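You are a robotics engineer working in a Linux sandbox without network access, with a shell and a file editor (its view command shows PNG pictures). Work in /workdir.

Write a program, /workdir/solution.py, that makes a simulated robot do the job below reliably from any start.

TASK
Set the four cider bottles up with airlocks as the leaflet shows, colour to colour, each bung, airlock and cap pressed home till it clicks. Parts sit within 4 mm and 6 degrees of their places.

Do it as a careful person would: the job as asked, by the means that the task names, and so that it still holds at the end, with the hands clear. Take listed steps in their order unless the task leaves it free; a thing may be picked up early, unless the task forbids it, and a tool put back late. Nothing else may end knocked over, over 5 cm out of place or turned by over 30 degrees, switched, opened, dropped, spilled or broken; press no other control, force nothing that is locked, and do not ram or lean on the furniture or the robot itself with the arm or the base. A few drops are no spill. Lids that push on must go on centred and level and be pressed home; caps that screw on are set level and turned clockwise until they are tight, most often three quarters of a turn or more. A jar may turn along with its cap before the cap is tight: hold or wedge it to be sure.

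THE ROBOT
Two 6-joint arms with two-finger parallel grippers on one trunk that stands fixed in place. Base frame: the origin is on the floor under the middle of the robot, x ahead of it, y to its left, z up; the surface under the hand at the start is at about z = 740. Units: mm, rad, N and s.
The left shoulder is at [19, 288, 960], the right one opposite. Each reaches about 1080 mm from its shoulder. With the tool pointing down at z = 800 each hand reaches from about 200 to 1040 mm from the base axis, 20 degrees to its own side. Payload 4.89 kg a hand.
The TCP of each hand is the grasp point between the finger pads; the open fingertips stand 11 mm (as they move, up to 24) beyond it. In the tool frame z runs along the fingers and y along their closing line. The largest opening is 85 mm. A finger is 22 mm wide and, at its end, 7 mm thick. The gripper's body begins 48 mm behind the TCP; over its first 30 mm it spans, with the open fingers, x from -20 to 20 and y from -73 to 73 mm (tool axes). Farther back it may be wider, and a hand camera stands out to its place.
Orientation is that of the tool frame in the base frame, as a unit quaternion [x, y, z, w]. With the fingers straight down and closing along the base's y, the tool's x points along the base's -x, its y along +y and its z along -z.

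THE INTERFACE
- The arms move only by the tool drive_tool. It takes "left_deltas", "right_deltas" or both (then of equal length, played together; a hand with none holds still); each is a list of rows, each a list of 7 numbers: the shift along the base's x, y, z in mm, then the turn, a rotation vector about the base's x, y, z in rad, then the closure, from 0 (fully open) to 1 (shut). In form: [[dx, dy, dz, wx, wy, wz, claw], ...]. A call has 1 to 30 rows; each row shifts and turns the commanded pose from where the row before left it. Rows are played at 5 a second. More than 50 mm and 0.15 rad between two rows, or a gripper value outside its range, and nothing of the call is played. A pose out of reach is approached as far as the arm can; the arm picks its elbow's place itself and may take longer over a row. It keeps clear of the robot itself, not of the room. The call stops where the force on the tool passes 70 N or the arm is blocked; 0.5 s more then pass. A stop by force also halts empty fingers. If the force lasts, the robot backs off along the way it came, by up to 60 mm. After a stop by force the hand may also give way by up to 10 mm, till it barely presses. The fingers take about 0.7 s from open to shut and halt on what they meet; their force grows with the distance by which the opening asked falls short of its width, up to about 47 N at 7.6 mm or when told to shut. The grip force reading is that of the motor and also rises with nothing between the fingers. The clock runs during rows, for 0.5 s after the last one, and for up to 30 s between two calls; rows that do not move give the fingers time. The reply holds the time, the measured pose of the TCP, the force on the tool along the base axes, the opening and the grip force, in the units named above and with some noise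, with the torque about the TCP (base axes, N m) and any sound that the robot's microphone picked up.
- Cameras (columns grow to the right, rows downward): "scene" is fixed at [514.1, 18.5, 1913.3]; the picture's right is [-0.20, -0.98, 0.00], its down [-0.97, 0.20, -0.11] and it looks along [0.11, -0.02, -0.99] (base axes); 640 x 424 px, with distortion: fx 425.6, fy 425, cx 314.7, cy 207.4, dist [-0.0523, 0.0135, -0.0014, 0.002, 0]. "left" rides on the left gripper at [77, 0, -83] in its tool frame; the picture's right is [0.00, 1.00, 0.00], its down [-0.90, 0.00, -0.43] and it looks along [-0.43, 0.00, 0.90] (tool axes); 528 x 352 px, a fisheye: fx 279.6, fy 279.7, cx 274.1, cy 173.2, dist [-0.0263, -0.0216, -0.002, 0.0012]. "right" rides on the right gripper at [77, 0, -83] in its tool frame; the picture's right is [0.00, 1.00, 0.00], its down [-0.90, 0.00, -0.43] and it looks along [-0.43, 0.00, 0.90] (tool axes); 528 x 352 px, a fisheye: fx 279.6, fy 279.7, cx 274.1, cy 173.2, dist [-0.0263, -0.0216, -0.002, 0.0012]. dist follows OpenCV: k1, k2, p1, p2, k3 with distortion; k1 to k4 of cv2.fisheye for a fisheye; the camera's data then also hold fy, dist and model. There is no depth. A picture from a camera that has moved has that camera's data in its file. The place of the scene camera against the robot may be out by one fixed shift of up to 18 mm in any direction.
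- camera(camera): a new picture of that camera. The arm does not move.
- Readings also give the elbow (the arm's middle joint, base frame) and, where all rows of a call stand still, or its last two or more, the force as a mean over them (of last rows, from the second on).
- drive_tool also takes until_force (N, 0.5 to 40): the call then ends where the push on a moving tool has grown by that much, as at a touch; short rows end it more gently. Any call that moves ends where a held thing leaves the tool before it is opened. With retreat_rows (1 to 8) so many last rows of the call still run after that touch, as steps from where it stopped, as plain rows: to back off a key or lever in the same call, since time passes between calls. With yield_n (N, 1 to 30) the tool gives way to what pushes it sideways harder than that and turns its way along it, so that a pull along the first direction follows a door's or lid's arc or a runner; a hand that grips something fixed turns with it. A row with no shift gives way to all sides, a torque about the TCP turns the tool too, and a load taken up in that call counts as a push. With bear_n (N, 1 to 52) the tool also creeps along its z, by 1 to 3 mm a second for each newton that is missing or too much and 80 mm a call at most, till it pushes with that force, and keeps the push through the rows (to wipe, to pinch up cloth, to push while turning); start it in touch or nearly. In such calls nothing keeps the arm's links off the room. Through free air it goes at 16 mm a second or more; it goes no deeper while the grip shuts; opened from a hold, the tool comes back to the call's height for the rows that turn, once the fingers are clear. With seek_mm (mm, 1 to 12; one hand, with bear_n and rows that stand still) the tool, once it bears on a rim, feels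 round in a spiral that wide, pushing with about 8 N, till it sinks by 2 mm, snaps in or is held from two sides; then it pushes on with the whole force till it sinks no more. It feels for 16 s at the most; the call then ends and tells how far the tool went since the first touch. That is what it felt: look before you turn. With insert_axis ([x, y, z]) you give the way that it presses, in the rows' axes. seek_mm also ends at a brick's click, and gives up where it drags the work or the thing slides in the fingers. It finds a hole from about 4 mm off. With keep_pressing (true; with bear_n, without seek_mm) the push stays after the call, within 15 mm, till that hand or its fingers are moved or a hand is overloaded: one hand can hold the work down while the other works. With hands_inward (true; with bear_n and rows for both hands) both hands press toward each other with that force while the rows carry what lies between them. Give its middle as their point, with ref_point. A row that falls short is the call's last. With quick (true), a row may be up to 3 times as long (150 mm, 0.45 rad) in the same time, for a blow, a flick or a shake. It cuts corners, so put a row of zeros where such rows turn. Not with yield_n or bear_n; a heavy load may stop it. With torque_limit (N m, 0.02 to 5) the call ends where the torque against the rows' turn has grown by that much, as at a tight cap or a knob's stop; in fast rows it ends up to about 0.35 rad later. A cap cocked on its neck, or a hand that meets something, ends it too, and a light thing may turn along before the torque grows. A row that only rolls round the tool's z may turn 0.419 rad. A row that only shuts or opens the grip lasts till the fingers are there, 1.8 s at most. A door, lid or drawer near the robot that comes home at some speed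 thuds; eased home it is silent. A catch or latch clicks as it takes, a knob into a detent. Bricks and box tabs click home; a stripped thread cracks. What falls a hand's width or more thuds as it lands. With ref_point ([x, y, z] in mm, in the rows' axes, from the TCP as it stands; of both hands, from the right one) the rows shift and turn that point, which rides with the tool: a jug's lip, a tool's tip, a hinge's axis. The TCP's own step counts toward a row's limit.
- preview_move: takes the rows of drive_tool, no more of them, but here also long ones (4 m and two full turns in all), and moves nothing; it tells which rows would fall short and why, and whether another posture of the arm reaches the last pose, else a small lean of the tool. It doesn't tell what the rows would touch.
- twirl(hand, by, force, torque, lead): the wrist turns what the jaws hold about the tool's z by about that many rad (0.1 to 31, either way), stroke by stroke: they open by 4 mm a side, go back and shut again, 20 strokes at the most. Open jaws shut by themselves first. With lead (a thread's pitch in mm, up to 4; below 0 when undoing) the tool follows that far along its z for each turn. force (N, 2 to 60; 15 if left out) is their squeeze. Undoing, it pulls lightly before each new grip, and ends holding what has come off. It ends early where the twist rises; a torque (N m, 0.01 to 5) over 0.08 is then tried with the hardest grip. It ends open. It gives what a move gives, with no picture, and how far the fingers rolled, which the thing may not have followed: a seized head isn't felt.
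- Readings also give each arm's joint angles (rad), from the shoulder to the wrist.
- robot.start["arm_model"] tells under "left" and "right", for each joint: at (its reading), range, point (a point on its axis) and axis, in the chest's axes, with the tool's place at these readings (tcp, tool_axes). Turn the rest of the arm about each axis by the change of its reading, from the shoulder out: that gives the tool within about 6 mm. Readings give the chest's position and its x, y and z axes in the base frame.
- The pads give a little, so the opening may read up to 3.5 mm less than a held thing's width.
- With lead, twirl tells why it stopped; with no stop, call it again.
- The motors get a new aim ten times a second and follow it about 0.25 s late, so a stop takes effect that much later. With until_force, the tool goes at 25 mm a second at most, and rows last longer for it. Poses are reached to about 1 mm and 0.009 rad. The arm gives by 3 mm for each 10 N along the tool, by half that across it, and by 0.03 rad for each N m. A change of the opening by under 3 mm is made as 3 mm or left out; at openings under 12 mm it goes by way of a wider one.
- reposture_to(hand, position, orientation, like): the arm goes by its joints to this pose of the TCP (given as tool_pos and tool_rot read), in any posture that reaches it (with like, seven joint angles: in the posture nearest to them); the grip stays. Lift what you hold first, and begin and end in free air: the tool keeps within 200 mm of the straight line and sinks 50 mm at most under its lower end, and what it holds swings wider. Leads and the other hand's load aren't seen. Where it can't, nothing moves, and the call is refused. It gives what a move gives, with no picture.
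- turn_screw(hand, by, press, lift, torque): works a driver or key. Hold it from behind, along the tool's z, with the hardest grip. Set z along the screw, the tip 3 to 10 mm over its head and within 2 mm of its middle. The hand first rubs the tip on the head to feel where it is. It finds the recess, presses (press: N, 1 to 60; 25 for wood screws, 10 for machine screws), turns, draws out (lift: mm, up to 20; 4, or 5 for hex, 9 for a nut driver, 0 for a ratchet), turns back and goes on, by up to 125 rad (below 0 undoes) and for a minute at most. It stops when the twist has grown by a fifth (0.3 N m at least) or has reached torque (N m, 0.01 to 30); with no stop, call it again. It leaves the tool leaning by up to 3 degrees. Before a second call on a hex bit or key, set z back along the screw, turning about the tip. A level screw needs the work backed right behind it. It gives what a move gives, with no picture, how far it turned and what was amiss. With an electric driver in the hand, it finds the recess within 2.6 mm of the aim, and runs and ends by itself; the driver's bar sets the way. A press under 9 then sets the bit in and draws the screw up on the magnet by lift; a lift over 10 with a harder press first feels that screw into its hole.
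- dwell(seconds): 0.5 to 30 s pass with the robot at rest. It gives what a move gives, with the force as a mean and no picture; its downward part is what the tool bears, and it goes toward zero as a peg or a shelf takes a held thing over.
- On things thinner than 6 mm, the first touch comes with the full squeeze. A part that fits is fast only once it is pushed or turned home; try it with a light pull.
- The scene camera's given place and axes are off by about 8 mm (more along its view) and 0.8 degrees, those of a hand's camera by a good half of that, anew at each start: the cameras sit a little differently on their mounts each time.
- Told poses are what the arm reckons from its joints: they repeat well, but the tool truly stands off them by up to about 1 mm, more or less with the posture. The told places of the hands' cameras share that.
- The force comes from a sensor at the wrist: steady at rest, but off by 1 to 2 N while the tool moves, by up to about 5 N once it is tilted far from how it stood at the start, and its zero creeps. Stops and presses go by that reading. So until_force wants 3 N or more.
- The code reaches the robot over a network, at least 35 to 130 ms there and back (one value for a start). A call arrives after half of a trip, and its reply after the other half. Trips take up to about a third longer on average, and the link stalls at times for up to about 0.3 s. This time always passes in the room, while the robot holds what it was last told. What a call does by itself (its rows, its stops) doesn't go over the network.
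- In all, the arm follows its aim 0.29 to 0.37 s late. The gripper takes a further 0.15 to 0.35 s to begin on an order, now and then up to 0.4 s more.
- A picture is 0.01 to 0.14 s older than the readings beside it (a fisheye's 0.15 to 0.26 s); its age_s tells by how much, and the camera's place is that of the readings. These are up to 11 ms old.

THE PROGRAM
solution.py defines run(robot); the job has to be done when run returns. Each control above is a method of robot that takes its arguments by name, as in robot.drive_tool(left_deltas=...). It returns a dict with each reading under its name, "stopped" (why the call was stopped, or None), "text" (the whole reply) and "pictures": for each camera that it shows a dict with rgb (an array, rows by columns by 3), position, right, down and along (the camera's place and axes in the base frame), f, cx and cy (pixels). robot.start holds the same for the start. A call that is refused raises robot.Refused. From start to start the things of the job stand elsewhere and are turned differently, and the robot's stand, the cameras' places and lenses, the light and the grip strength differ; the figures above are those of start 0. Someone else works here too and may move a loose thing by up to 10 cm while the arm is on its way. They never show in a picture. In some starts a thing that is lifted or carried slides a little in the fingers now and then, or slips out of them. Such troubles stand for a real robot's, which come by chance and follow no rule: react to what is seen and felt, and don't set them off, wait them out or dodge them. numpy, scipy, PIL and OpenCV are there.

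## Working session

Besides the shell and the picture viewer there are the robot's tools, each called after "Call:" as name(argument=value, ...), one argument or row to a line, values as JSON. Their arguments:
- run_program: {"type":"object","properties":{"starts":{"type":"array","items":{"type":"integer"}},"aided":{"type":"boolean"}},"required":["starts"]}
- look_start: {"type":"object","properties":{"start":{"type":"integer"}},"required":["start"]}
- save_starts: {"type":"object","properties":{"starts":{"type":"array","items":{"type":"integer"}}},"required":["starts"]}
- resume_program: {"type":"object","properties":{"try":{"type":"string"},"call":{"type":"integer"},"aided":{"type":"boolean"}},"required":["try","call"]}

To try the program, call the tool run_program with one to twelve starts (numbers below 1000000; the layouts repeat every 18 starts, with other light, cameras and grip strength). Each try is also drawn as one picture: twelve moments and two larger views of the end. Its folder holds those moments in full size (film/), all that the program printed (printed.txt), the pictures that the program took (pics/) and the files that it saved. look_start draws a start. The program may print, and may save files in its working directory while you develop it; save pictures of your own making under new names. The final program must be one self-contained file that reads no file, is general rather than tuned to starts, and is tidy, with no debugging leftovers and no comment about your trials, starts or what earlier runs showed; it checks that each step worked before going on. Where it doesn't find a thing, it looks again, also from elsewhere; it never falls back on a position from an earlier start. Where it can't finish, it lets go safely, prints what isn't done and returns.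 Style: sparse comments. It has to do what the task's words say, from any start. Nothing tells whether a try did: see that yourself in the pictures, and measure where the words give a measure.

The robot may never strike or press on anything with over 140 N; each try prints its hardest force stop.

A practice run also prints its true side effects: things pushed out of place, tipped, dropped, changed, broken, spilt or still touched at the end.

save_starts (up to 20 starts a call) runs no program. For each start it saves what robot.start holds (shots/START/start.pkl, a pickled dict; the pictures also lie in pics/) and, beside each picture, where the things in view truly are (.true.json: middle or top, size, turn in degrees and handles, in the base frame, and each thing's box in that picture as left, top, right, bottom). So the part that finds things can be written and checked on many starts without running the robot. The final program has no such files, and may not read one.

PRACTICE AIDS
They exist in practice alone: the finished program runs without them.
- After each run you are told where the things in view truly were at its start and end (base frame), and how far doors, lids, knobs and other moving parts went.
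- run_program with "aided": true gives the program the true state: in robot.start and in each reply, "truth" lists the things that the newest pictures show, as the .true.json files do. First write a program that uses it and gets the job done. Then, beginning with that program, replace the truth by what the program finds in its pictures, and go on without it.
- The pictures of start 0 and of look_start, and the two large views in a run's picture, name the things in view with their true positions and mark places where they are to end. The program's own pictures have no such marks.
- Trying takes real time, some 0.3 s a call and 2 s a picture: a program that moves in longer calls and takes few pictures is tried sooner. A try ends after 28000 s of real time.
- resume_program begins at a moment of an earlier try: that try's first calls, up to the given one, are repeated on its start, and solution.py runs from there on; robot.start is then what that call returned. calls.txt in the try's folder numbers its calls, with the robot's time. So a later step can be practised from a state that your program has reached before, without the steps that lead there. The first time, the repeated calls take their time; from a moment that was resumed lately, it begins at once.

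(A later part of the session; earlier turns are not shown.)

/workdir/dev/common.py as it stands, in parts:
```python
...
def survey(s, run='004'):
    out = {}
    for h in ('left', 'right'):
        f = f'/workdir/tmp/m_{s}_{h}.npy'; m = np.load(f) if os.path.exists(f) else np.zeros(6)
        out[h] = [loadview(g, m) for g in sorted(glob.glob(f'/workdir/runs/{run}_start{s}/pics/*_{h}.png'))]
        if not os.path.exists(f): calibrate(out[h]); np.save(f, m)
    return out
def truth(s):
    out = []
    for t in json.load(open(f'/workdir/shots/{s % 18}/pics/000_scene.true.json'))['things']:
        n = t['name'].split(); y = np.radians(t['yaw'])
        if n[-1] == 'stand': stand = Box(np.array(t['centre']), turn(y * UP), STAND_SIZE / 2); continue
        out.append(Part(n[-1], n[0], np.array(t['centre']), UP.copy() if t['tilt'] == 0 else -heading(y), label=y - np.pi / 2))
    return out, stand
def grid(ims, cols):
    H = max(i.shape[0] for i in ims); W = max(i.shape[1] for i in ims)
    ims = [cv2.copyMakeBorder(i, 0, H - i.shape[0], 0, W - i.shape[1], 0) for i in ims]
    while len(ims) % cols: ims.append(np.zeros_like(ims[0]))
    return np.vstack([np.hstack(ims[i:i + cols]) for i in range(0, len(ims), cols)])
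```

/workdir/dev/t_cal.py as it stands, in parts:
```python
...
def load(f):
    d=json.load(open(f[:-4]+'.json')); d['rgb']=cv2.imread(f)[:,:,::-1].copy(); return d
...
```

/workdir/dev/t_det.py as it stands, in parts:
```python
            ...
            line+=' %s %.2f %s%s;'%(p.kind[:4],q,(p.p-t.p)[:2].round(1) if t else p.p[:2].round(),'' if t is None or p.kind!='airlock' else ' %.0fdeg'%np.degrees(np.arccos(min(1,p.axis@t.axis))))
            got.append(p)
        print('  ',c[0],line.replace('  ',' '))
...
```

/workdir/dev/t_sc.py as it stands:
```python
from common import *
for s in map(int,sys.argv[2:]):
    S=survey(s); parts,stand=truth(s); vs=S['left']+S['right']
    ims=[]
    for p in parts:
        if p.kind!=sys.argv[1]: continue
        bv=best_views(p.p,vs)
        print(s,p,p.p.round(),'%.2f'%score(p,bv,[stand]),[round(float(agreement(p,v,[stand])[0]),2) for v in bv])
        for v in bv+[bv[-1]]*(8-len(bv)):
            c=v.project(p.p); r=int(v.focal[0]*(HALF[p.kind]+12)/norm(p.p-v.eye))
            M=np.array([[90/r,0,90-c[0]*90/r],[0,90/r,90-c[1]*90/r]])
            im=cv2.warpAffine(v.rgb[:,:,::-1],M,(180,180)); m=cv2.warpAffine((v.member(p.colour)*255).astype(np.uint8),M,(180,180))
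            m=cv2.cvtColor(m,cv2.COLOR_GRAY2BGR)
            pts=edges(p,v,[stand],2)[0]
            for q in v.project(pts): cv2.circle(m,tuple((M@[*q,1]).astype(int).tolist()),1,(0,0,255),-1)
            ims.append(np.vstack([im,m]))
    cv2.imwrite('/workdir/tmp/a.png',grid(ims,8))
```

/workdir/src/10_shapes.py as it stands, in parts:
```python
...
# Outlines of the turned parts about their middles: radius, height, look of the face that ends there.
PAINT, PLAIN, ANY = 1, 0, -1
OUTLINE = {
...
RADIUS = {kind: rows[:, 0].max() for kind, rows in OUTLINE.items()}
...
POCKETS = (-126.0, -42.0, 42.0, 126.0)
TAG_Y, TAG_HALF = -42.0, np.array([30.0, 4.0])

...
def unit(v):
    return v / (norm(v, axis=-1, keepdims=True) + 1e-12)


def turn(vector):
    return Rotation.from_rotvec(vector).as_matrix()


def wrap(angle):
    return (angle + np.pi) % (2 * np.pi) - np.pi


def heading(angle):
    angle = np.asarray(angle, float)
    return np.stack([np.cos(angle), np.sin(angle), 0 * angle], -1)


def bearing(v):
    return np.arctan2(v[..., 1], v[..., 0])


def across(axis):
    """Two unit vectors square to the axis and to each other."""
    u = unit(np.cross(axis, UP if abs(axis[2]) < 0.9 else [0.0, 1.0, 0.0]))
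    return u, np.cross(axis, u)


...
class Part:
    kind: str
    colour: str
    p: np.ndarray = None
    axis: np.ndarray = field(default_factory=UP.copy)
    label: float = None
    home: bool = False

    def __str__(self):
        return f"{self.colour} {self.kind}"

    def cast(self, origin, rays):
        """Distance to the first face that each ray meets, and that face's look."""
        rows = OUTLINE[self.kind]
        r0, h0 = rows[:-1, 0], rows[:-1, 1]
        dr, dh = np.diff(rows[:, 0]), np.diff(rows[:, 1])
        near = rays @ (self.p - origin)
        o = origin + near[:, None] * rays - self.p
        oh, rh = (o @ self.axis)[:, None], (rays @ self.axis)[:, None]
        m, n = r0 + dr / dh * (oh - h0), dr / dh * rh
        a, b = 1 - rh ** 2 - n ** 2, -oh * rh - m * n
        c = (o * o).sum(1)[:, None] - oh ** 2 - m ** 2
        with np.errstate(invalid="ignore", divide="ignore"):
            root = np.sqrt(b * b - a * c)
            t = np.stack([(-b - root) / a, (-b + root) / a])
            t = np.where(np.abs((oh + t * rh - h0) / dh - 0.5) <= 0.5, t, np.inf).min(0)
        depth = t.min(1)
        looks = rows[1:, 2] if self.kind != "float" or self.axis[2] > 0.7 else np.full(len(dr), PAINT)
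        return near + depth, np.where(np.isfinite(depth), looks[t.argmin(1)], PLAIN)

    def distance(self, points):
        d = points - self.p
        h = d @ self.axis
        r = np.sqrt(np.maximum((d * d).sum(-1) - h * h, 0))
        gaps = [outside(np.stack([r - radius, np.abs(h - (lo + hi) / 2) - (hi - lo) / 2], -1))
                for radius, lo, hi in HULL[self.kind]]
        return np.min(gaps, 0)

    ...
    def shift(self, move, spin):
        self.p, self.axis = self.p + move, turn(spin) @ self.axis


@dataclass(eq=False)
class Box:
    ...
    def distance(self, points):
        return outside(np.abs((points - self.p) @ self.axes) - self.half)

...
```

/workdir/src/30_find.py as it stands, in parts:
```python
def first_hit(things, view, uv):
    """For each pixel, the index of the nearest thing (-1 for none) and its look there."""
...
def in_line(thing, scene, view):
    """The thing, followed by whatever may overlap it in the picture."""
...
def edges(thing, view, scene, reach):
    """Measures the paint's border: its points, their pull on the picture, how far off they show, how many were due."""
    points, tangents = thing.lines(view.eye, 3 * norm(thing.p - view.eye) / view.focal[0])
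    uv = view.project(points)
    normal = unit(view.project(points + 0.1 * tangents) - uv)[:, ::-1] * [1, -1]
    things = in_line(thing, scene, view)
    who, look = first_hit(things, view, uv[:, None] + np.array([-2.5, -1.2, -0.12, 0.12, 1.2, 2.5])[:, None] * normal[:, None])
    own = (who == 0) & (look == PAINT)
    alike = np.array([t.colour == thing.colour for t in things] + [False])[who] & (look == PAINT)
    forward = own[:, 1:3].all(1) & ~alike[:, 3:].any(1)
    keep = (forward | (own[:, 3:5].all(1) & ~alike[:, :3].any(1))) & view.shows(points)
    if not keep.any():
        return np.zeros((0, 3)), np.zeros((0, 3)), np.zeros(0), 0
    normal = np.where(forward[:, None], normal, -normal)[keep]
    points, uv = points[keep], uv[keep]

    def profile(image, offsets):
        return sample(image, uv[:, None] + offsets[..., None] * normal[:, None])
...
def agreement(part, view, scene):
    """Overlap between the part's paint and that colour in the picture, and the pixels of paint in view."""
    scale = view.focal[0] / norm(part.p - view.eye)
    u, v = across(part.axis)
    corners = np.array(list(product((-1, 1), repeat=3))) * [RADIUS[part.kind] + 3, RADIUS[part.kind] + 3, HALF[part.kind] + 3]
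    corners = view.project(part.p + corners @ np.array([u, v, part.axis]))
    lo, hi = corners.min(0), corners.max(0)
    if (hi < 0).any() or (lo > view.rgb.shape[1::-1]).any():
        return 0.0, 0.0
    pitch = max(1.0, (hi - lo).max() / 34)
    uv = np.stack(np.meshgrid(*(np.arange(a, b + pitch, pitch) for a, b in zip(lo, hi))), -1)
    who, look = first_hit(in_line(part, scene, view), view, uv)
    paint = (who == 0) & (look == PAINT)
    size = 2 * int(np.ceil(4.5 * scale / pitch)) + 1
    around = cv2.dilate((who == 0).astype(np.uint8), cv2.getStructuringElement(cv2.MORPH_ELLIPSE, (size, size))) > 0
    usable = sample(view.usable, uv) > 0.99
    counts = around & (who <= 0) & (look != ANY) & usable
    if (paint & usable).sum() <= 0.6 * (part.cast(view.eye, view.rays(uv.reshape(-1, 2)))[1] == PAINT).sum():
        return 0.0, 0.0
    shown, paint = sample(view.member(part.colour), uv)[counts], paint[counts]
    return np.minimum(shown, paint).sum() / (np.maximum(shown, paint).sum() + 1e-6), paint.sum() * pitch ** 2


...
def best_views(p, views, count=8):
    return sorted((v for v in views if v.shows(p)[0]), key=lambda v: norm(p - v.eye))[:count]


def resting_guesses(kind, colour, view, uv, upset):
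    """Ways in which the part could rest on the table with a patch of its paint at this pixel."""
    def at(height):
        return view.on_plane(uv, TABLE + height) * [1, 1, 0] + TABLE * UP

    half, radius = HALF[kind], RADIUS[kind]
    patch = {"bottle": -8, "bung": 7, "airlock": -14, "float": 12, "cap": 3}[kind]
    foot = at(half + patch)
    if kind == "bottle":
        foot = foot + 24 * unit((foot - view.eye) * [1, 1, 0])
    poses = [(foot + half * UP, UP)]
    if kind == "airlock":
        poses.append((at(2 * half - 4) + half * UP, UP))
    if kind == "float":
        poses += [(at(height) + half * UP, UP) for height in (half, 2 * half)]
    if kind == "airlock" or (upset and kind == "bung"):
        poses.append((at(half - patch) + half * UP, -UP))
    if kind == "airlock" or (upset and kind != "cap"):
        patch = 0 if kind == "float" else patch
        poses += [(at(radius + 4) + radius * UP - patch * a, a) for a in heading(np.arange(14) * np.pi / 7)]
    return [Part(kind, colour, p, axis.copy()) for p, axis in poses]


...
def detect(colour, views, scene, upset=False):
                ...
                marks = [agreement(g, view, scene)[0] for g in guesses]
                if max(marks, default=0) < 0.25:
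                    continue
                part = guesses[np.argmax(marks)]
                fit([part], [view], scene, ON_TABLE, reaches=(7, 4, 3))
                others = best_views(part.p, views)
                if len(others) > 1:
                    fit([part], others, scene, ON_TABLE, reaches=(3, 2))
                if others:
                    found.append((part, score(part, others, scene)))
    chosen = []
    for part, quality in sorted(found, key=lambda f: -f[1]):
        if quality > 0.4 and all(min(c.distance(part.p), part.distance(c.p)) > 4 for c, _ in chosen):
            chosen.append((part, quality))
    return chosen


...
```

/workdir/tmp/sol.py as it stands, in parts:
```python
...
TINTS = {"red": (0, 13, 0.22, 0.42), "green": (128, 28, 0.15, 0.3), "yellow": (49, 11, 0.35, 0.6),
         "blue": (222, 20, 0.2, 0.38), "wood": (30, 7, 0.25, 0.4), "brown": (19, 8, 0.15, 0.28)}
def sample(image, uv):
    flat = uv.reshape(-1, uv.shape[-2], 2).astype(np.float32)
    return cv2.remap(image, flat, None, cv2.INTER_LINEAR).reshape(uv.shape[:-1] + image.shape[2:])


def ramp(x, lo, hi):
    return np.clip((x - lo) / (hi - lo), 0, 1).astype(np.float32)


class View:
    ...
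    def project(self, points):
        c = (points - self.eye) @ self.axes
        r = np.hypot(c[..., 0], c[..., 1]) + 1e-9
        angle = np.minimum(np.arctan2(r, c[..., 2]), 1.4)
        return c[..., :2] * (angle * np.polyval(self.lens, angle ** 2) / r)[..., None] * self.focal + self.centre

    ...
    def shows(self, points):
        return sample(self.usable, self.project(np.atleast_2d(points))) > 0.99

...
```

View /workdir/tmp/a.png

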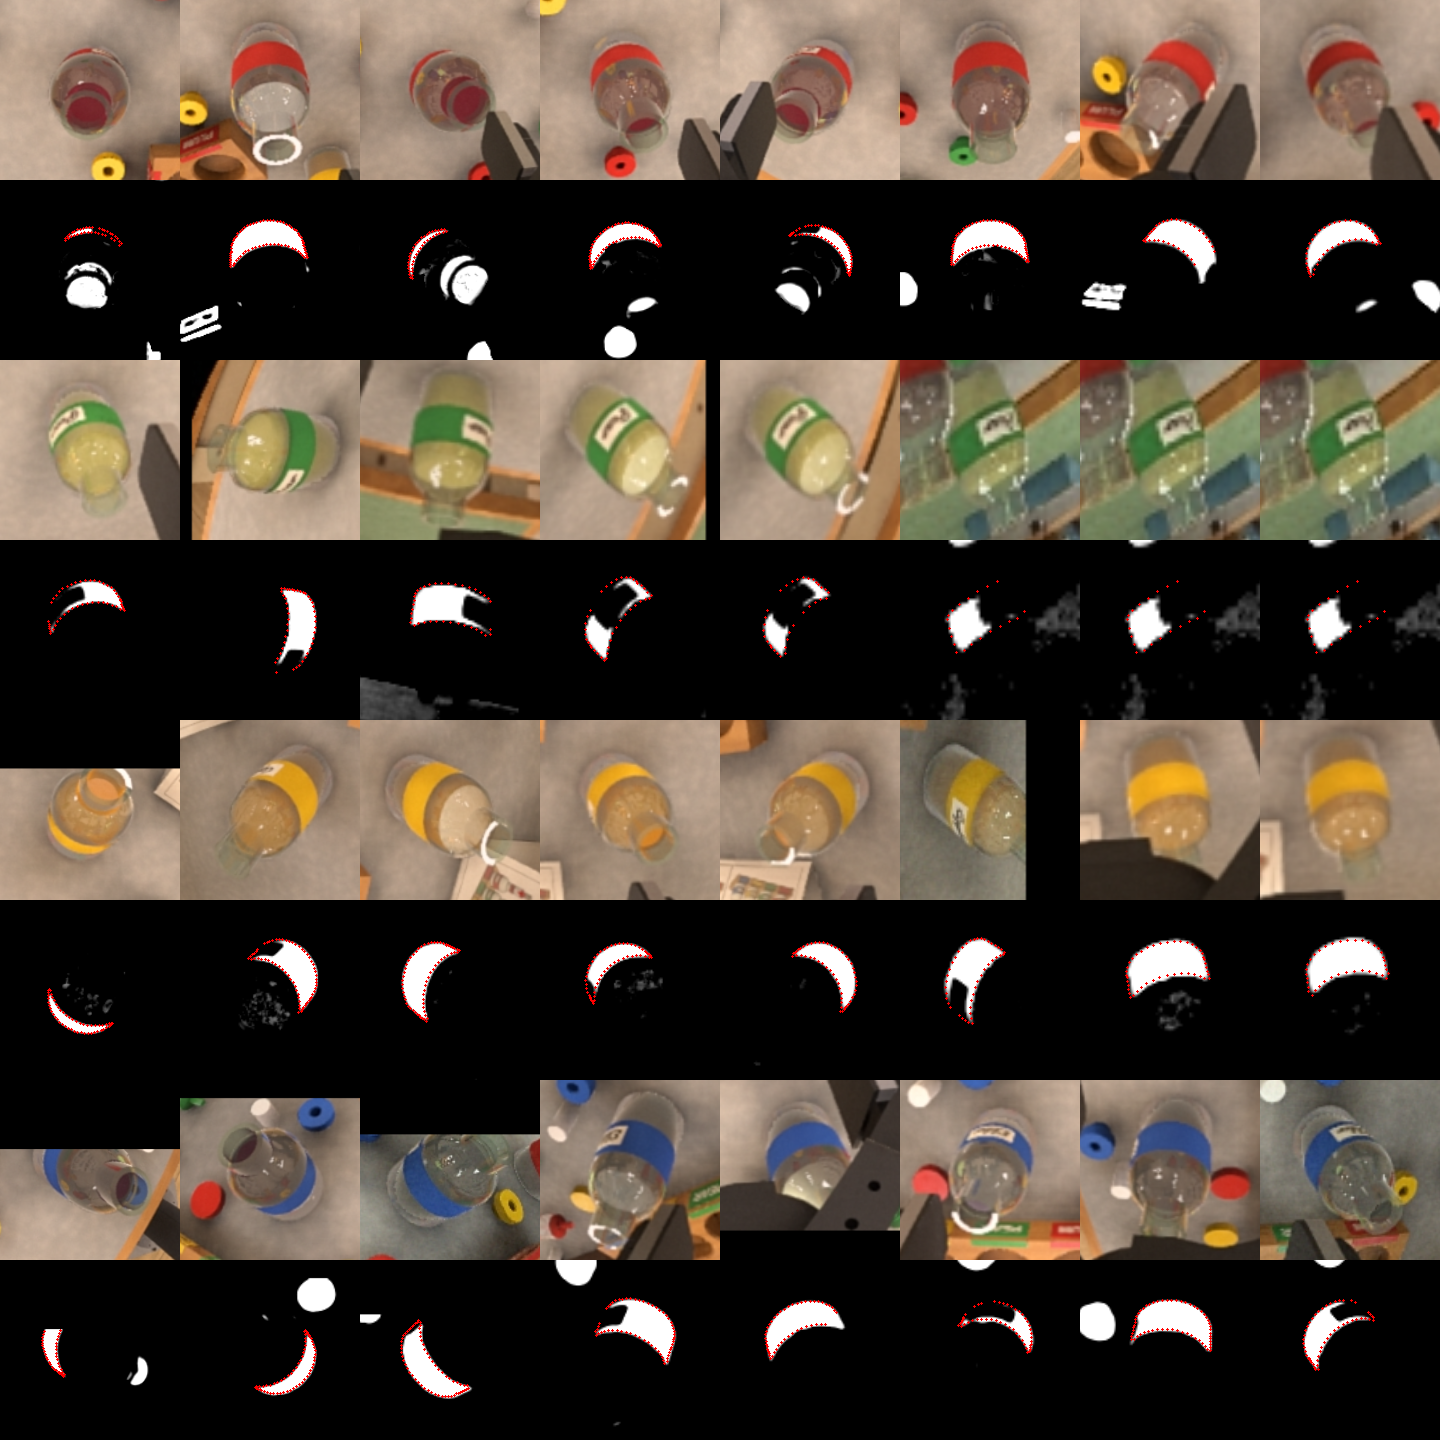

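```bash
cd /workdir/dev && python t_sc.py float 1 3 9 14 0; python - <<'E'
import pickle,numpy as np
for s in (0,7):
    d=pickle.load(open(f'/workdir/shots/{s}/start.pkl','rb'))
    print([k for k in d] if s==0 else '', d['chest position'], d['chest axes'])
    for h in ('left','right'):
        m=d['arm_model'][h]
        if s==0 or h=='left': print(h,m)
E
```

```text
1 white float [ 691. -159.  758.] 0.89 [0.92, 0.92, 0.9, 0.9, 0.88, 0.87, 0.91, 0.89]
1 white float [627. 111. 758.] 0.81 [0.88, 0.83, 0.89, 0.79, 0.7, 0.82, 0.86, 0.74]
1 white float [ 644. -402.  758.] 0.88 [0.93, 0.95, 0.93, 0.93, 0.92, 0.8, 0.8, 0.77]
1 white float [641. 186. 758.] 0.88 [0.85, 0.9, 0.91, 0.94, 0.9, 0.92, 0.85, 0.85]
3 white float [493. 217. 758.] 0.82 [0.8, 0.87, 0.92, 0.89, 0.56, 0.88, 0.91, 0.76]
3 white float [462. 103. 758.] 0.78 [0.88, 0.85, 0.83, 0.69, 0.76, 0.75]
3 white float [616. -33. 758.] 0.75 [0.82, 0.83, 0.83, 0.56, 0.87, 0.79, 0.57, 0.77]
3 white float [611. -73. 758.] 0.82 [0.85, 0.88, 0.91, 0.87, 0.8, 0.0, 0.78, 0.77]
9 white float [686. -11. 758.] 0.83 [0.94, 0.83, 0.0, 0.89, 0.89, 0.88, 0.79, 0.7]
9 white float [741. 342. 758.] 0.85 [0.92, 0.79, 0.92, 0.93, 0.84, 0.88, 0.88, 0.72]
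9 white float [892.  49. 758.] 0.86 [0.84, 0.87, 0.88, 0.85, 0.93, 0.89, 0.89, 0.9]
9 white float [681. 138. 758.] 0.87 [0.92, 0.91, 0.91, 0.89, 0.81, 0.91, 0.82, 0.83]
14 white float [652. 172. 758.] 0.89 [0.92, 0.88, 0.91, 0.86, 0.91, 0.89, 0.9, 0.93]
14 white float [539.  66. 758.] 0.87 [0.91, 0.93, 0.94, 0.91, 0.91, 0.0, 0.78, 0.81]
14 white float [643. 126. 758.] 0.83 [0.86, 0.9, 0.85, 0.85, 0.73, 0.83, 0.9, 0.83]
14 white float [649. -71. 758.] 0.86 [0.0, 0.88, 0.87, 0.89, 0.84, 0.85, 0.85, 0.93]
0 white float [601. -17. 758.] 0.88 [0.93, 0.93, 0.89, 0.89, 0.88, 0.89, 0.86, 0.89]
0 white float [567. 308. 758.] 0.81 [0.87, 0.72, 0.84, 0.9, 0.89, 0.67, 0.78, 0.9]
0 white float [923. -78. 758.] 0.88 [0.92, 0.9, 0.9, 0.91, 0.88, 0.9, 0.92, 0.88]
0 white float [ 762. -342.  758.] 0.87 [0.91, 0.93, 0.86, 0.9, 0.9, 0.9, 0.85, 0.85]
['stopped', 'text', 't', 'left_tool_pos', 'left_tool_rot', 'left_contact_force', 'left_ft_torque', 'left_width', 'left_finger_force', 'left_joint angles', 'left_elbow', 'right_tool_pos', 'right_tool_rot', 'right_contact_force', 'right_ft_torque', 'right_width', 'right_finger_force', 'right_joint angles', 'right_elbow', 'chest position', 'chest axes', 'pictures', 'arm_model'] [-0.1, -0.1, 960.0] [[1.0, 0.0, 0.0], [0.0, 1.0, 0.0], [0.0, 0.0, 1.0]]
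left {'at': [0.29915, 0.14399, 0.0, 1.56399, 1.70798, 1.57027, 0.29967], 'range': [[-2.96706, 2.96706], [-1.65806, 1.95477], [0.0, 0.0], [0.03491, 2.86234], [-1.15192, 4.76475], [-2.96706, 2.96706], [-3.05433, 3.05433]], 'point': [[60.0, 420.0, 0.0], [19.3, 288.1, 0.0], [19.3, 288.1, 0.0], [116.2, 395.3, 420.6], [487.3, 280.9, 367.0], [449.8, 159.5, 367.0], [545.4, 130.0, 267.0]], 'axis': [[0.0, 0.0, -1.0], [0.2948, 0.9556, 0.0], [0.0, 0.0, 0.0], [0.2948, 0.9556, 0.0], [-0.2948, -0.9556, 0.0], [0.9556, -0.2948, 0.0001], [0.0001, 0.0005, 1.0]], 'slides': [False, False, False, False, False, False, False], 'tcp': [545.4, 129.9, 125.0], 'tool_axes': [[-1.0, -0.0005, 0.0001], [-0.0005, 1.0, -0.0005], [-0.0001, -0.0005, -1.0]]}
right {'at': [-0.11851, 0.31625, 0.0, 1.44321, 1.76121, 1.57341, -0.11833], 'range': [[-2.96706, 2.96706], [-1.65806, 1.95477], [0.0, 0.0], [0.03491, 2.86234], [-1.15192, 4.76475], [-2.96706, 2.96706], [-3.05433, 3.05433]], 'point': [[60.0, -420.0, 0.0], [76.3, -283.0, 0.0], [76.3, -283.0, 0.0], [192.1, -428.7, 403.9], [574.4, -474.2, 330.4], [589.5, -348.1, 330.4], [688.9, -360.2, 230.6]], 'axis': [[0.0, 0.0, 1.0], [0.1182, 0.993, 0.0], [0.0, 0.0, 0.0], [0.1182, 0.993, 0.0], [-0.1182, -0.993, 0.0], [-0.993, 0.1182, -0.0017], [0.0013, -0.0028, -1.0]], 'slides': [False, False, False, False, False, False, False], 'tcp': [689.1, -360.6, 88.5], 'tool_axes': [[-1.0, 0.0001, -0.0013], [0.0001, 1.0, -0.0028], [0.0013, -0.0028, -1.0]]}
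 [-0.1, -0.0, 960.1] [[1.0, 0.0, 0.0], [0.0, 1.0, 0.0], [0.0, 0.0, 1.0]]
left {'at': [-0.21049, 0.28117, 0.0, 1.40447, 1.68616, 1.57097, -0.21031], 'range': [[-2.96706, 2.96706], [-1.65806, 1.95477], [0.0, 0.0], [0.03491, 2.86234], [-1.15192, 4.76475], [-2.96706, 2.96706], [-3.05433, 3.05433]], 'point': [[60.0, 420.0, 0.0], [88.8, 285.0, 0.0], [88.8, 285.0, 0.0], [176.8, 437.8, 408.3], [557.6, 519.1, 363.3], [584.2, 394.9, 363.3], [682.0, 415.8, 263.4]], 'axis': [[0.0, 0.0, -1.0], [-0.2089, 0.9779, 0.0], [0.0, 0.0, 0.0], [-0.2089, 0.9779, 0.0], [0.2089, -0.9779, 0.0], [0.9779, 0.2089, 0.0004], [-0.0003, -0.0003, 1.0]], 'slides': [False, False, False, False, False, False, False], 'tcp': [682.0, 415.9, 121.3], 'tool_axes': [[-1.0, -0.0001, -0.0003], [-0.0001, 1.0, 0.0003], [0.0003, 0.0003, -1.0]]}
```

View /workdir/tmp/a.png

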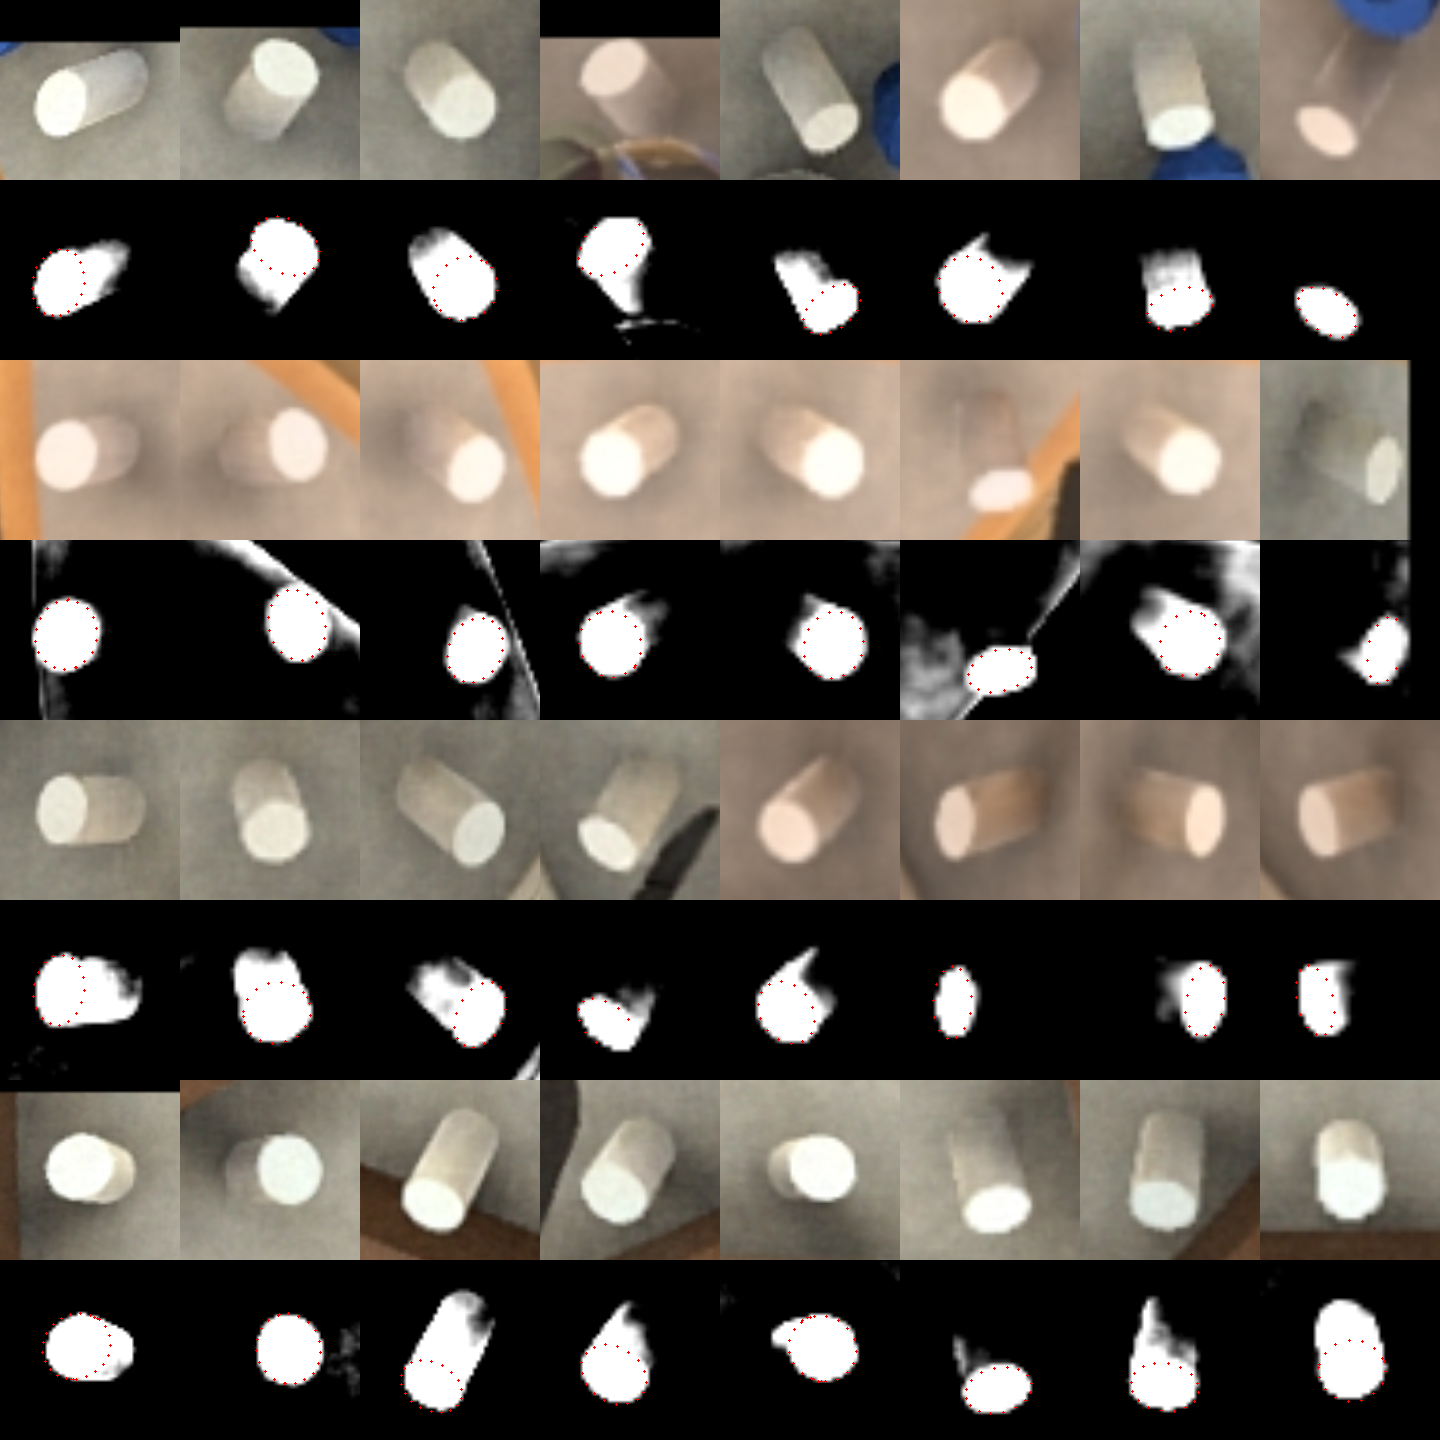

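```bash
cd /workdir && python - <<'E'
s=open('src/10_shapes.py').read()
old=s[s.index("        return near + depth, np.where(np.isfinite(depth)"):s.index("    def distance(self, points):\n        d = points - self.p")]
new='''        look = np.where(np.isfinite(depth), looks[t.argmin(1)], PLAIN)
        if self.label is not None:
            hit = o + np.where(look == PAINT, depth, 0)[:, None] * rays
            named = (hit @ self.label > 27.5) & (np.abs(hit @ self.axis - LABEL_HEIGHT) < 12)
            look[named & (look == PAINT)] = NAME
        return near + depth, look

'''
s=s.replace(old,new).replace("PAINT, PLAIN, ANY = 1, 0, -1","PAINT, PLAIN, ANY, NAME = 1, 0, -1, -2").replace("    label: float = None","    label: np.ndarray = None")
s=s.replace("TAG_Y, TAG_HALF = -42.0, np.array([30.0, 4.0])","TAG_Y = -42.0\nLABEL_HEIGHT = -8.8")
s=s.replace('''        self.p, self.axis = self.p + move, turn(spin) @ self.axis
''','''        self.p, self.axis = self.p + move, turn(spin) @ self.axis
        if self.label is not None:
            self.label = turn(spin) @ self.label
''')
open('src/10_shapes.py','w').write(s)
s=open('src/30_find.py').read()
s=s.replace("[who] & (look == PAINT)\n","[who] & np.isin(look, (PAINT, NAME))\n").replace("(look != ANY) & usable","(look >= PLAIN) & usable")
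s=s.replace('''def resting_guesses(''','''def read_label(bottle, views, scene):
    """Finds the side on which the name breaks the bottle's band. Returns whether it was seen in full."""
    u, v = across(bottle.axis)
    angles = np.radians(np.arange(360))[:, None]
    out = np.cos(angles) * u + np.sin(angles) * v
    points = bottle.p + RADIUS["bottle"] * out + (LABEL_HEIGHT + np.array([-5, 0, 5]))[:, None, None] * bottle.axis
    blank, weight = np.full(360, 0.02), np.full(360, 0.05)
    bottle.label = None
    for view in views:
        uv = view.project(points)
        facing = np.maximum((unit(view.eye - points) * out).sum(-1) - 0.15, 0) * 250 / norm(view.eye - bottle.p)
        w = facing * view.shows(points) * (first_hit(in_line(bottle, scene, view), view, uv)[0] == 0)
        strength = sample(view.strength(bottle.colour), uv)
        if (w > 0).sum() > 60:
            full = max(np.percentile(strength[w > 0], 85), TINTS[bottle.colour][3])
            blank, weight = blank + (w * ramp(strength / full, 0.7, 0.2)).sum(0), weight + w.sum(0)
    window = np.where(np.abs(wrap(angles[:, 0])) < LABEL_SPAN, 1.0, 0.0)
    window = window * (1.3 - np.abs(wrap(angles[:, 0])))
    middle = np.argmax(np.fft.irfft(np.fft.rfft(blank / weight) * np.fft.rfft(window)))
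    near = (middle + np.arange(-42, 43)) % 360
    bottle.label = unit((blank / weight)[near] @ out[near])
    return weight[near[4:-4]].min() > 0.25 and (blank / weight)[near].mean() > 0.4


def resting_guesses(''').replace("LABEL_SPAN","0.55")
s=s.replace('''                if others:
                    found''','''                if kind == "bottle":
                    read_label(part, others, scene)
                if others:
                    found''')
open('src/30_find.py','w').write(s)
s=open('dev/common.py').read()
s=s.replace("label=y - np.pi / 2","label=heading(y - np.pi / 2) if n[-1] == 'bottle' else None").replace("Part(n[-1], n[0]","Part(n[-1].replace('dustcap', 'cap'), n[0]")
open('dev/common.py','w').write(s)
s=open('dev/t_det.py').read()
s=s.replace("            got.append(p)","            if p.kind=='bottle' and t: ok=read_label(p,best_views(p.p,vs,20),scene); line+='L%d %.0f;'%(ok,np.degrees(wrap(bearing(p.label)-bearing(t.label))))\n            got.append(p)")
open('dev/t_det.py','w').write(s)
E
cd dev; (python t_det.py 0 1 3 9 > ../tmp/o1.txt &  python t_det.py 5 12 14 16 > ../tmp/o2.txt; wait); cat ../tmp/o1.txt ../tmp/o2.txt | grep -v ==
```

```text
   r  cap 0.92 [ 0.1 -0.8]; bung 0.90 [-0.6 -0.1]; airl 0.84 [-0.4 -0.6] 0deg; bott 0.80 [-0.2 0.2];L0 -6;
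   g  bung 0.90 [-0.8 0.1]; cap 0.84 [-0.4 0.3]; airl 0.83 [-0.1 -0.2] 0deg; bott 0.70 [-0.1 0.5];L1 -0;
   y  cap 0.83 [ 700. -130.]; bott 0.82 [-0.2 0.2];L0 -2; bung 0.76 [-0.2 -0.1]; airl 0.67 [ 751. -510.];
   b  cap 0.89 [ 593. -231.]; bott 0.85 [ 0.2 -0.1];L1 0; airl 0.81 [ 696. -418.]; bung 0.81 [581. 36.];
   w  floa 0.94 [ 55.5 238.7]; floa 0.91 [-0.6 0.1]; floa 0.90 [ 0.1 -0.4]; floa 0.88 [-0.5 -0.1]; floa 0.83 [ 55.6 -90.1]; floa 0.81 [-0.4 -0. ]; floa 0.71 [ 64.6 159.7]; floa 0.63 [ 61.6 140.9];
   time 3.4 4.1 24.6
   r  cap 0.89 [0.3 0.1]; bung 0.88 [ 0.8 -0.4]; bott 0.75 [1.6 0.4];L1 -1; airl 0.72 [ 0.3 -0.1] 0deg;
   g  cap 0.92 [ 0.1 -0.4]; bung 0.89 [ 1.5 -0.8]; airl 0.83 [ 0. -0.] 0deg; bott 0.81 [1.2 0.4];L0 -10;
   y  bung 0.89 [1.3 0.4]; cap 0.85 [ 647. -234.]; airl 0.73 [1053. -389.]; bott 0.70 [ 1.1 -0.2];L1 -2;
   b  cap 0.93 [ 797. -377.]; bung 0.89 [653. 327.]; bott 0.82 [ 1.2 -0.3];L1 -1; airl 0.75 [ 963. -308.];
   w  floa 0.91 [0.5 0.6]; floa 0.91 [1. 0.2]; floa 0.87 [-0.1 0.5]; floa 0.85 [1.5 0.1]; floa 0.77 [367.6 219. ]; floa 0.63 [342.2  2.9]; floa 0.58 [364. 135.1]; floa 0.53 [350.7 118.3]; floa 0.46 [351.4 156.6];
   time 2.9 2.8 21.3
   r  bung 0.90 [-1.1 0.4]; cap 0.89 [-0.5 0. ]; bott 0.85 [-0.9 0.2];L0 -1; airl 0.83 [-1.3 -0.2] 0deg;
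   g  bung 0.90 [-0.7 0.5]; bott 0.88 [-0.8 0.5];L0 4; cap 0.86 [-1. -0.1]; airl 0.65 [-0.3 0.7] 0deg;
   y  bung 0.91 [-0.6 0.5]; cap 0.90 [ 860. -471.]; bott 0.85 [-1.6 0.3];L0 5; airl 0.72 [ 630. -365.];
   b  bung 0.88 [801. 226.]; bott 0.86 [-0.6 0.2];L1 0; cap 0.84 [ 523. -433.]; airl 0.73 [ 841. -346.];
   w  floa 0.88 [-1.2 0.1]; floa 0.84 [-0.2 1.6]; floa 0.83 [-0.3 0.2]; floa 0.82 [-1.3 0.5]; floa 0.43 [263.8 37.8]; floa 0.40 [ 509.7 -745.4];
   time 3.7 4.2 20.1
   r  bung 0.91 [0.8 0.2]; cap 0.89 [-0.4 -0. ]; airl 0.83 [-0.3 -0.8] 0deg; bott 0.69 [1. 0.5];L1 -1;
   g  cap 0.90 [ 0.6 -0.1]; bung 0.90 [0.7 0.3]; airl 0.83 [ 0.2 -0.5] 0deg; bott 0.82 [0.3 0.9];L0 -2;
   y  cap 0.91 [ 917. -272.]; bung 0.91 [ 0.9 -0.2]; bott 0.81 [1.2 0.1];L0 -134; airl 0.69 [ 915. -129.];
   b  cap 0.89 [546. 50.]; bung 0.87 [738. 586.]; bott 0.87 [1.1 0.2];L0 -10; airl 0.43 [ 783. -321.];
   w  floa 0.89 [ 80.4 118.2]; floa 0.87 [0.8 0.3]; floa 0.87 [78.2 95.3]; floa 0.87 [ 0.1 -0.2]; floa 0.86 [ 0.8 -0.2]; floa 0.86 [ 0.6 -0.7]; floa 0.72 [94.7 32.4]; floa 0.67 [77.4 0.2]; floa 0.61 [76.9 62.9]; floa 0.58 [ 78.6 -23.1]; floa 0.56 [ 84.3 218.4]; floa 0.42 [ 63.7 130.9]; floa 0.42 [136. 239.7];
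   time 3.5 2.8 30.0
   r  cap 0.91 [-0.4 -0.2]; bung 0.88 [-0.2 0.2]; bott 0.79 [-0.7 -0.4];L1 -0; airl 0.79 [-0.2 0.2] 0deg; airl 0.44 [ -8.8 -25.7] 115deg;
   g  cap 0.90 [-0.1 -0.7]; bung 0.90 [ 0.2 -0.6]; airl 0.81 [ 0.3 -0.5] 89deg; bott 0.75 [-0.5 -0.5];L1 -1;
   y  bung 0.89 [-0.1 -0.3]; cap 0.88 [ 620. -158.]; bott 0.85 [0.4 0. ];L0 2;
   b  cap 0.92 [ 686. -372.]; bung 0.87 [682. -2.]; bott 0.83 [-0. -0.2];L1 -0; airl 0.78 [ 725. -265.]; airl 0.40 [ 753. -272.];
   w  floa 0.91 [334.4 174.4]; floa 0.89 [ 0.3 -0.3]; floa 0.88 [ 0.5 -0.3]; floa 0.88 [0. 0.6]; floa 0.88 [ 0.2 -0. ]; floa 0.86 [323.1 150.3]; floa 0.56 [ 266.7 -161.9]; floa 0.45 [305.2 189.5];
   time 3.8 3.9 32.6
   r  cap 0.89 [-0.8 0.2]; airl 0.84 [-0.7 -0.3] 0deg; bott 0.82 [ 0.1 -0.6];L0 -7; bung 0.57 [-0.5 -0.7];
   g  cap 0.92 [ 0. -0.2]; bung 0.91 [-0.1 -0.8]; airl 0.82 [-0.1 -0.1] 0deg; bott 0.73 [-0.5 0.5];L1 -1;
   y  cap 0.92 [ 694. -268.]; bung 0.89 [-0.4 -0.4]; airl 0.72 [ 910. -114.]; bott 0.71 [-0.5 -0.4];L1 0;
   b  cap 0.93 [ 655. -121.]; bung 0.84 [933. 325.]; bott 0.82 [-0.4 0.1];L0 4; airl 0.77 [964. 32.]; airl 0.48 [982.  5.];
   w  floa 0.93 [40.9 59.3]; floa 0.91 [ 0.1 -0.6]; floa 0.91 [-0.4 0. ]; floa 0.89 [-0.5 -0.3]; floa 0.85 [40. 43.8]; floa 0.82 [-0.4 -0.1]; floa 0.81 [ 48.7 -282.4];
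   time 3.1 3.1 35.2
   r  cap 0.92 [-0.3 0.1]; bott 0.83 [-0.1 0.3];L0 2; airl 0.80 [0.2 0.1] 0deg; bung 0.74 [-0.6 -0.8];
   g  cap 0.89 [-0.4 -0.3]; bung 0.88 [-1.1 -0.6]; airl 0.81 [0.1 0.1] 90deg; bott 0.65 [-1.2 0.7];L1 -0;
   y  bung 0.84 [-0.8 0.2]; bott 0.78 [-0.3 -0.2];L1 0; airl 0.75 [ 626. -176.]; cap 0.71 [ 507. -182.];
   b  bung 0.90 [582. 247.]; cap 0.85 [ 558. -252.]; airl 0.81 [570. 155.]; bott 0.78 [-0.3 0.4];L0 -2;
   w  floa 0.96 [285.6 111.1]; floa 0.90 [-0.7 -0.6]; floa 0.89 [-0.1 -0.3]; floa 0.88 [-0.1 0.5]; floa 0.88 [285.9 83.3]; floa 0.87 [-0.8 0.5]; floa 0.65 [292.2 -9. ]; floa 0.63 [288.8 -35.3]; floa 0.58 [289.7 44.1]; floa 0.49 [306.9 61.2]; floa 0.46 [292.6 10. ];
   time 3.1 3.5 23.2
   r  cap 0.93 [ 0.5 -0.4]; bung 0.91 [0.2 0.1]; bott 0.82 [ 0.9 -0. ];L0 -29; airl 0.75 [ 0.2 -0.8] 0deg;
   g  cap 0.93 [ 0.7 -0.9]; bung 0.91 [ 1.2 -0.1]; airl 0.83 [-0.4 -0.6] 0deg; bott 0.74 [0.6 1.4];L1 0;
   y  bung 0.91 [0.1 0.4]; cap 0.89 [ 643. -271.]; bott 0.82 [1.1 0.3];L0 -6; airl 0.75 [ 654. -420.];
   b  cap 0.92 [824. -51.]; bung 0.87 [574. 571.]; bott 0.86 [0.5 0.7];L1 -0; airl 0.74 [529. -68.];
   w  floa 0.90 [ 0. -0.2]; floa 0.90 [143.3 10.8]; floa 0.89 [ 0.5 -0.6]; floa 0.85 [ 0.2 -0.4]; floa 0.84 [140.9 -70.3]; floa 0.82 [0.3 0.1]; floa 0.73 [ 120.5 -149.5];
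   time 3.5 2.8 23.5
```

```bash
cd /workdir && cat > dev/t_crop.py <<'E'
from common import *
ims=[]
for a in sys.argv[1:]:
    s,x,y=map(int,a.split(',')); S=survey(s); vs=S['left']+S['right']; p=np.array([x,y,765.])
    bv=best_views(p,vs,6)
    for v in bv+[bv[-1]]*(6-len(bv)):
        c=v.project(p); r=int(v.focal[0]*75/norm(p-v.eye))
        M=np.array([[125/r,0,125-c[0]*125/r],[0,125/r,125-c[1]*125/r]])
        ims.append(cv2.warpAffine(v.rgb[:,:,::-1],M,(250,250),flags=cv2.INTER_CUBIC))
cv2.imwrite('/workdir/tmp/a.png',grid(ims,6))
E
python - <<'E'
import json
for s in (3,5,9,14):
    for t in json.load(open(f'/workdir/shots/{s}/pics/000_scene.true.json'))['things']:
        if 'airlock' in t['name']: print(s,{k:t[k] for k in t if k!='box'})
E
cd dev; python - <<'E'
from common import *
for s in (3,5,14): print([ (str(p),p.p) for p in truth(s)[0] if p.kind=='airlock'])
E
```

```text
3 {'name': 'red airlock', 'centre': [564.0, -256.0, 757.0], 'size': [34.0, 34.0, 78.0], 'yaw': 43.0, 'tilt': 90, 'foot_top_z': [740.0, 774.0]}
3 {'name': 'green airlock', 'centre': [655.0, -482.0, 779.0], 'size': [34.0, 34.0, 78.0], 'yaw': -4.0, 'tilt': 0, 'foot_top_z': [740.0, 818.0]}
5 {'name': 'red airlock', 'centre': [1001.0, -302.0, 757.0], 'size': [34.0, 34.0, 78.0], 'yaw': -142.0, 'tilt': 90, 'foot_top_z': [740.0, 774.0]}
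5 {'name': 'green airlock', 'centre': [791.0, -335.0, 757.0], 'size': [34.0, 34.0, 78.0], 'yaw': 123.0, 'tilt': 90, 'foot_top_z': [734.0, 781.0]}
9 {'name': 'red airlock', 'centre': [676.0, -156.0, 757.0], 'size': [34.0, 34.0, 78.0], 'yaw': 18.0, 'tilt': 90, 'foot_top_z': [740.0, 774.0]}
9 {'name': 'green airlock', 'centre': [593.0, -148.0, 757.0], 'size': [34.0, 34.0, 78.0], 'yaw': -80.0, 'tilt': 90, 'foot_top_z': [740.0, 774.0]}
14 {'name': 'red airlock', 'centre': [853.0, -183.0, 757.0], 'size': [34.0, 34.0, 78.0], 'yaw': 52.0, 'tilt': 90, 'foot_top_z': [740.0, 774.0]}
14 {'name': 'green airlock', 'centre': [724.0, -340.0, 757.0], 'size': [34.0, 34.0, 78.0], 'yaw': -119.0, 'tilt': 90, 'foot_top_z': [734.0, 780.0]}
[('red airlock', array([ 564., -256.,  757.])), ('green airlock', array([ 655., -482.,  779.]))]
[('red airlock', array([1001., -302.,  757.])), ('green airlock', array([ 791., -335.,  757.]))]
[('red airlock', array([ 853., -183.,  757.])), ('green airlock', array([ 724., -340.,  757.]))]
```

View /workdir/shots/5/pics/000_right.png

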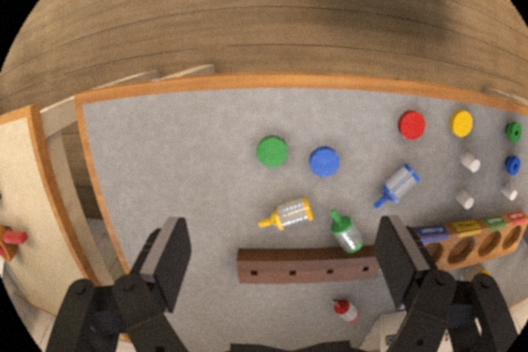

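```bash
cd /workdir/dev; python t_crop.py 5,765,-400 3,655,-482 9,783,-321 14,724,-340
```

```text
(no output)
```

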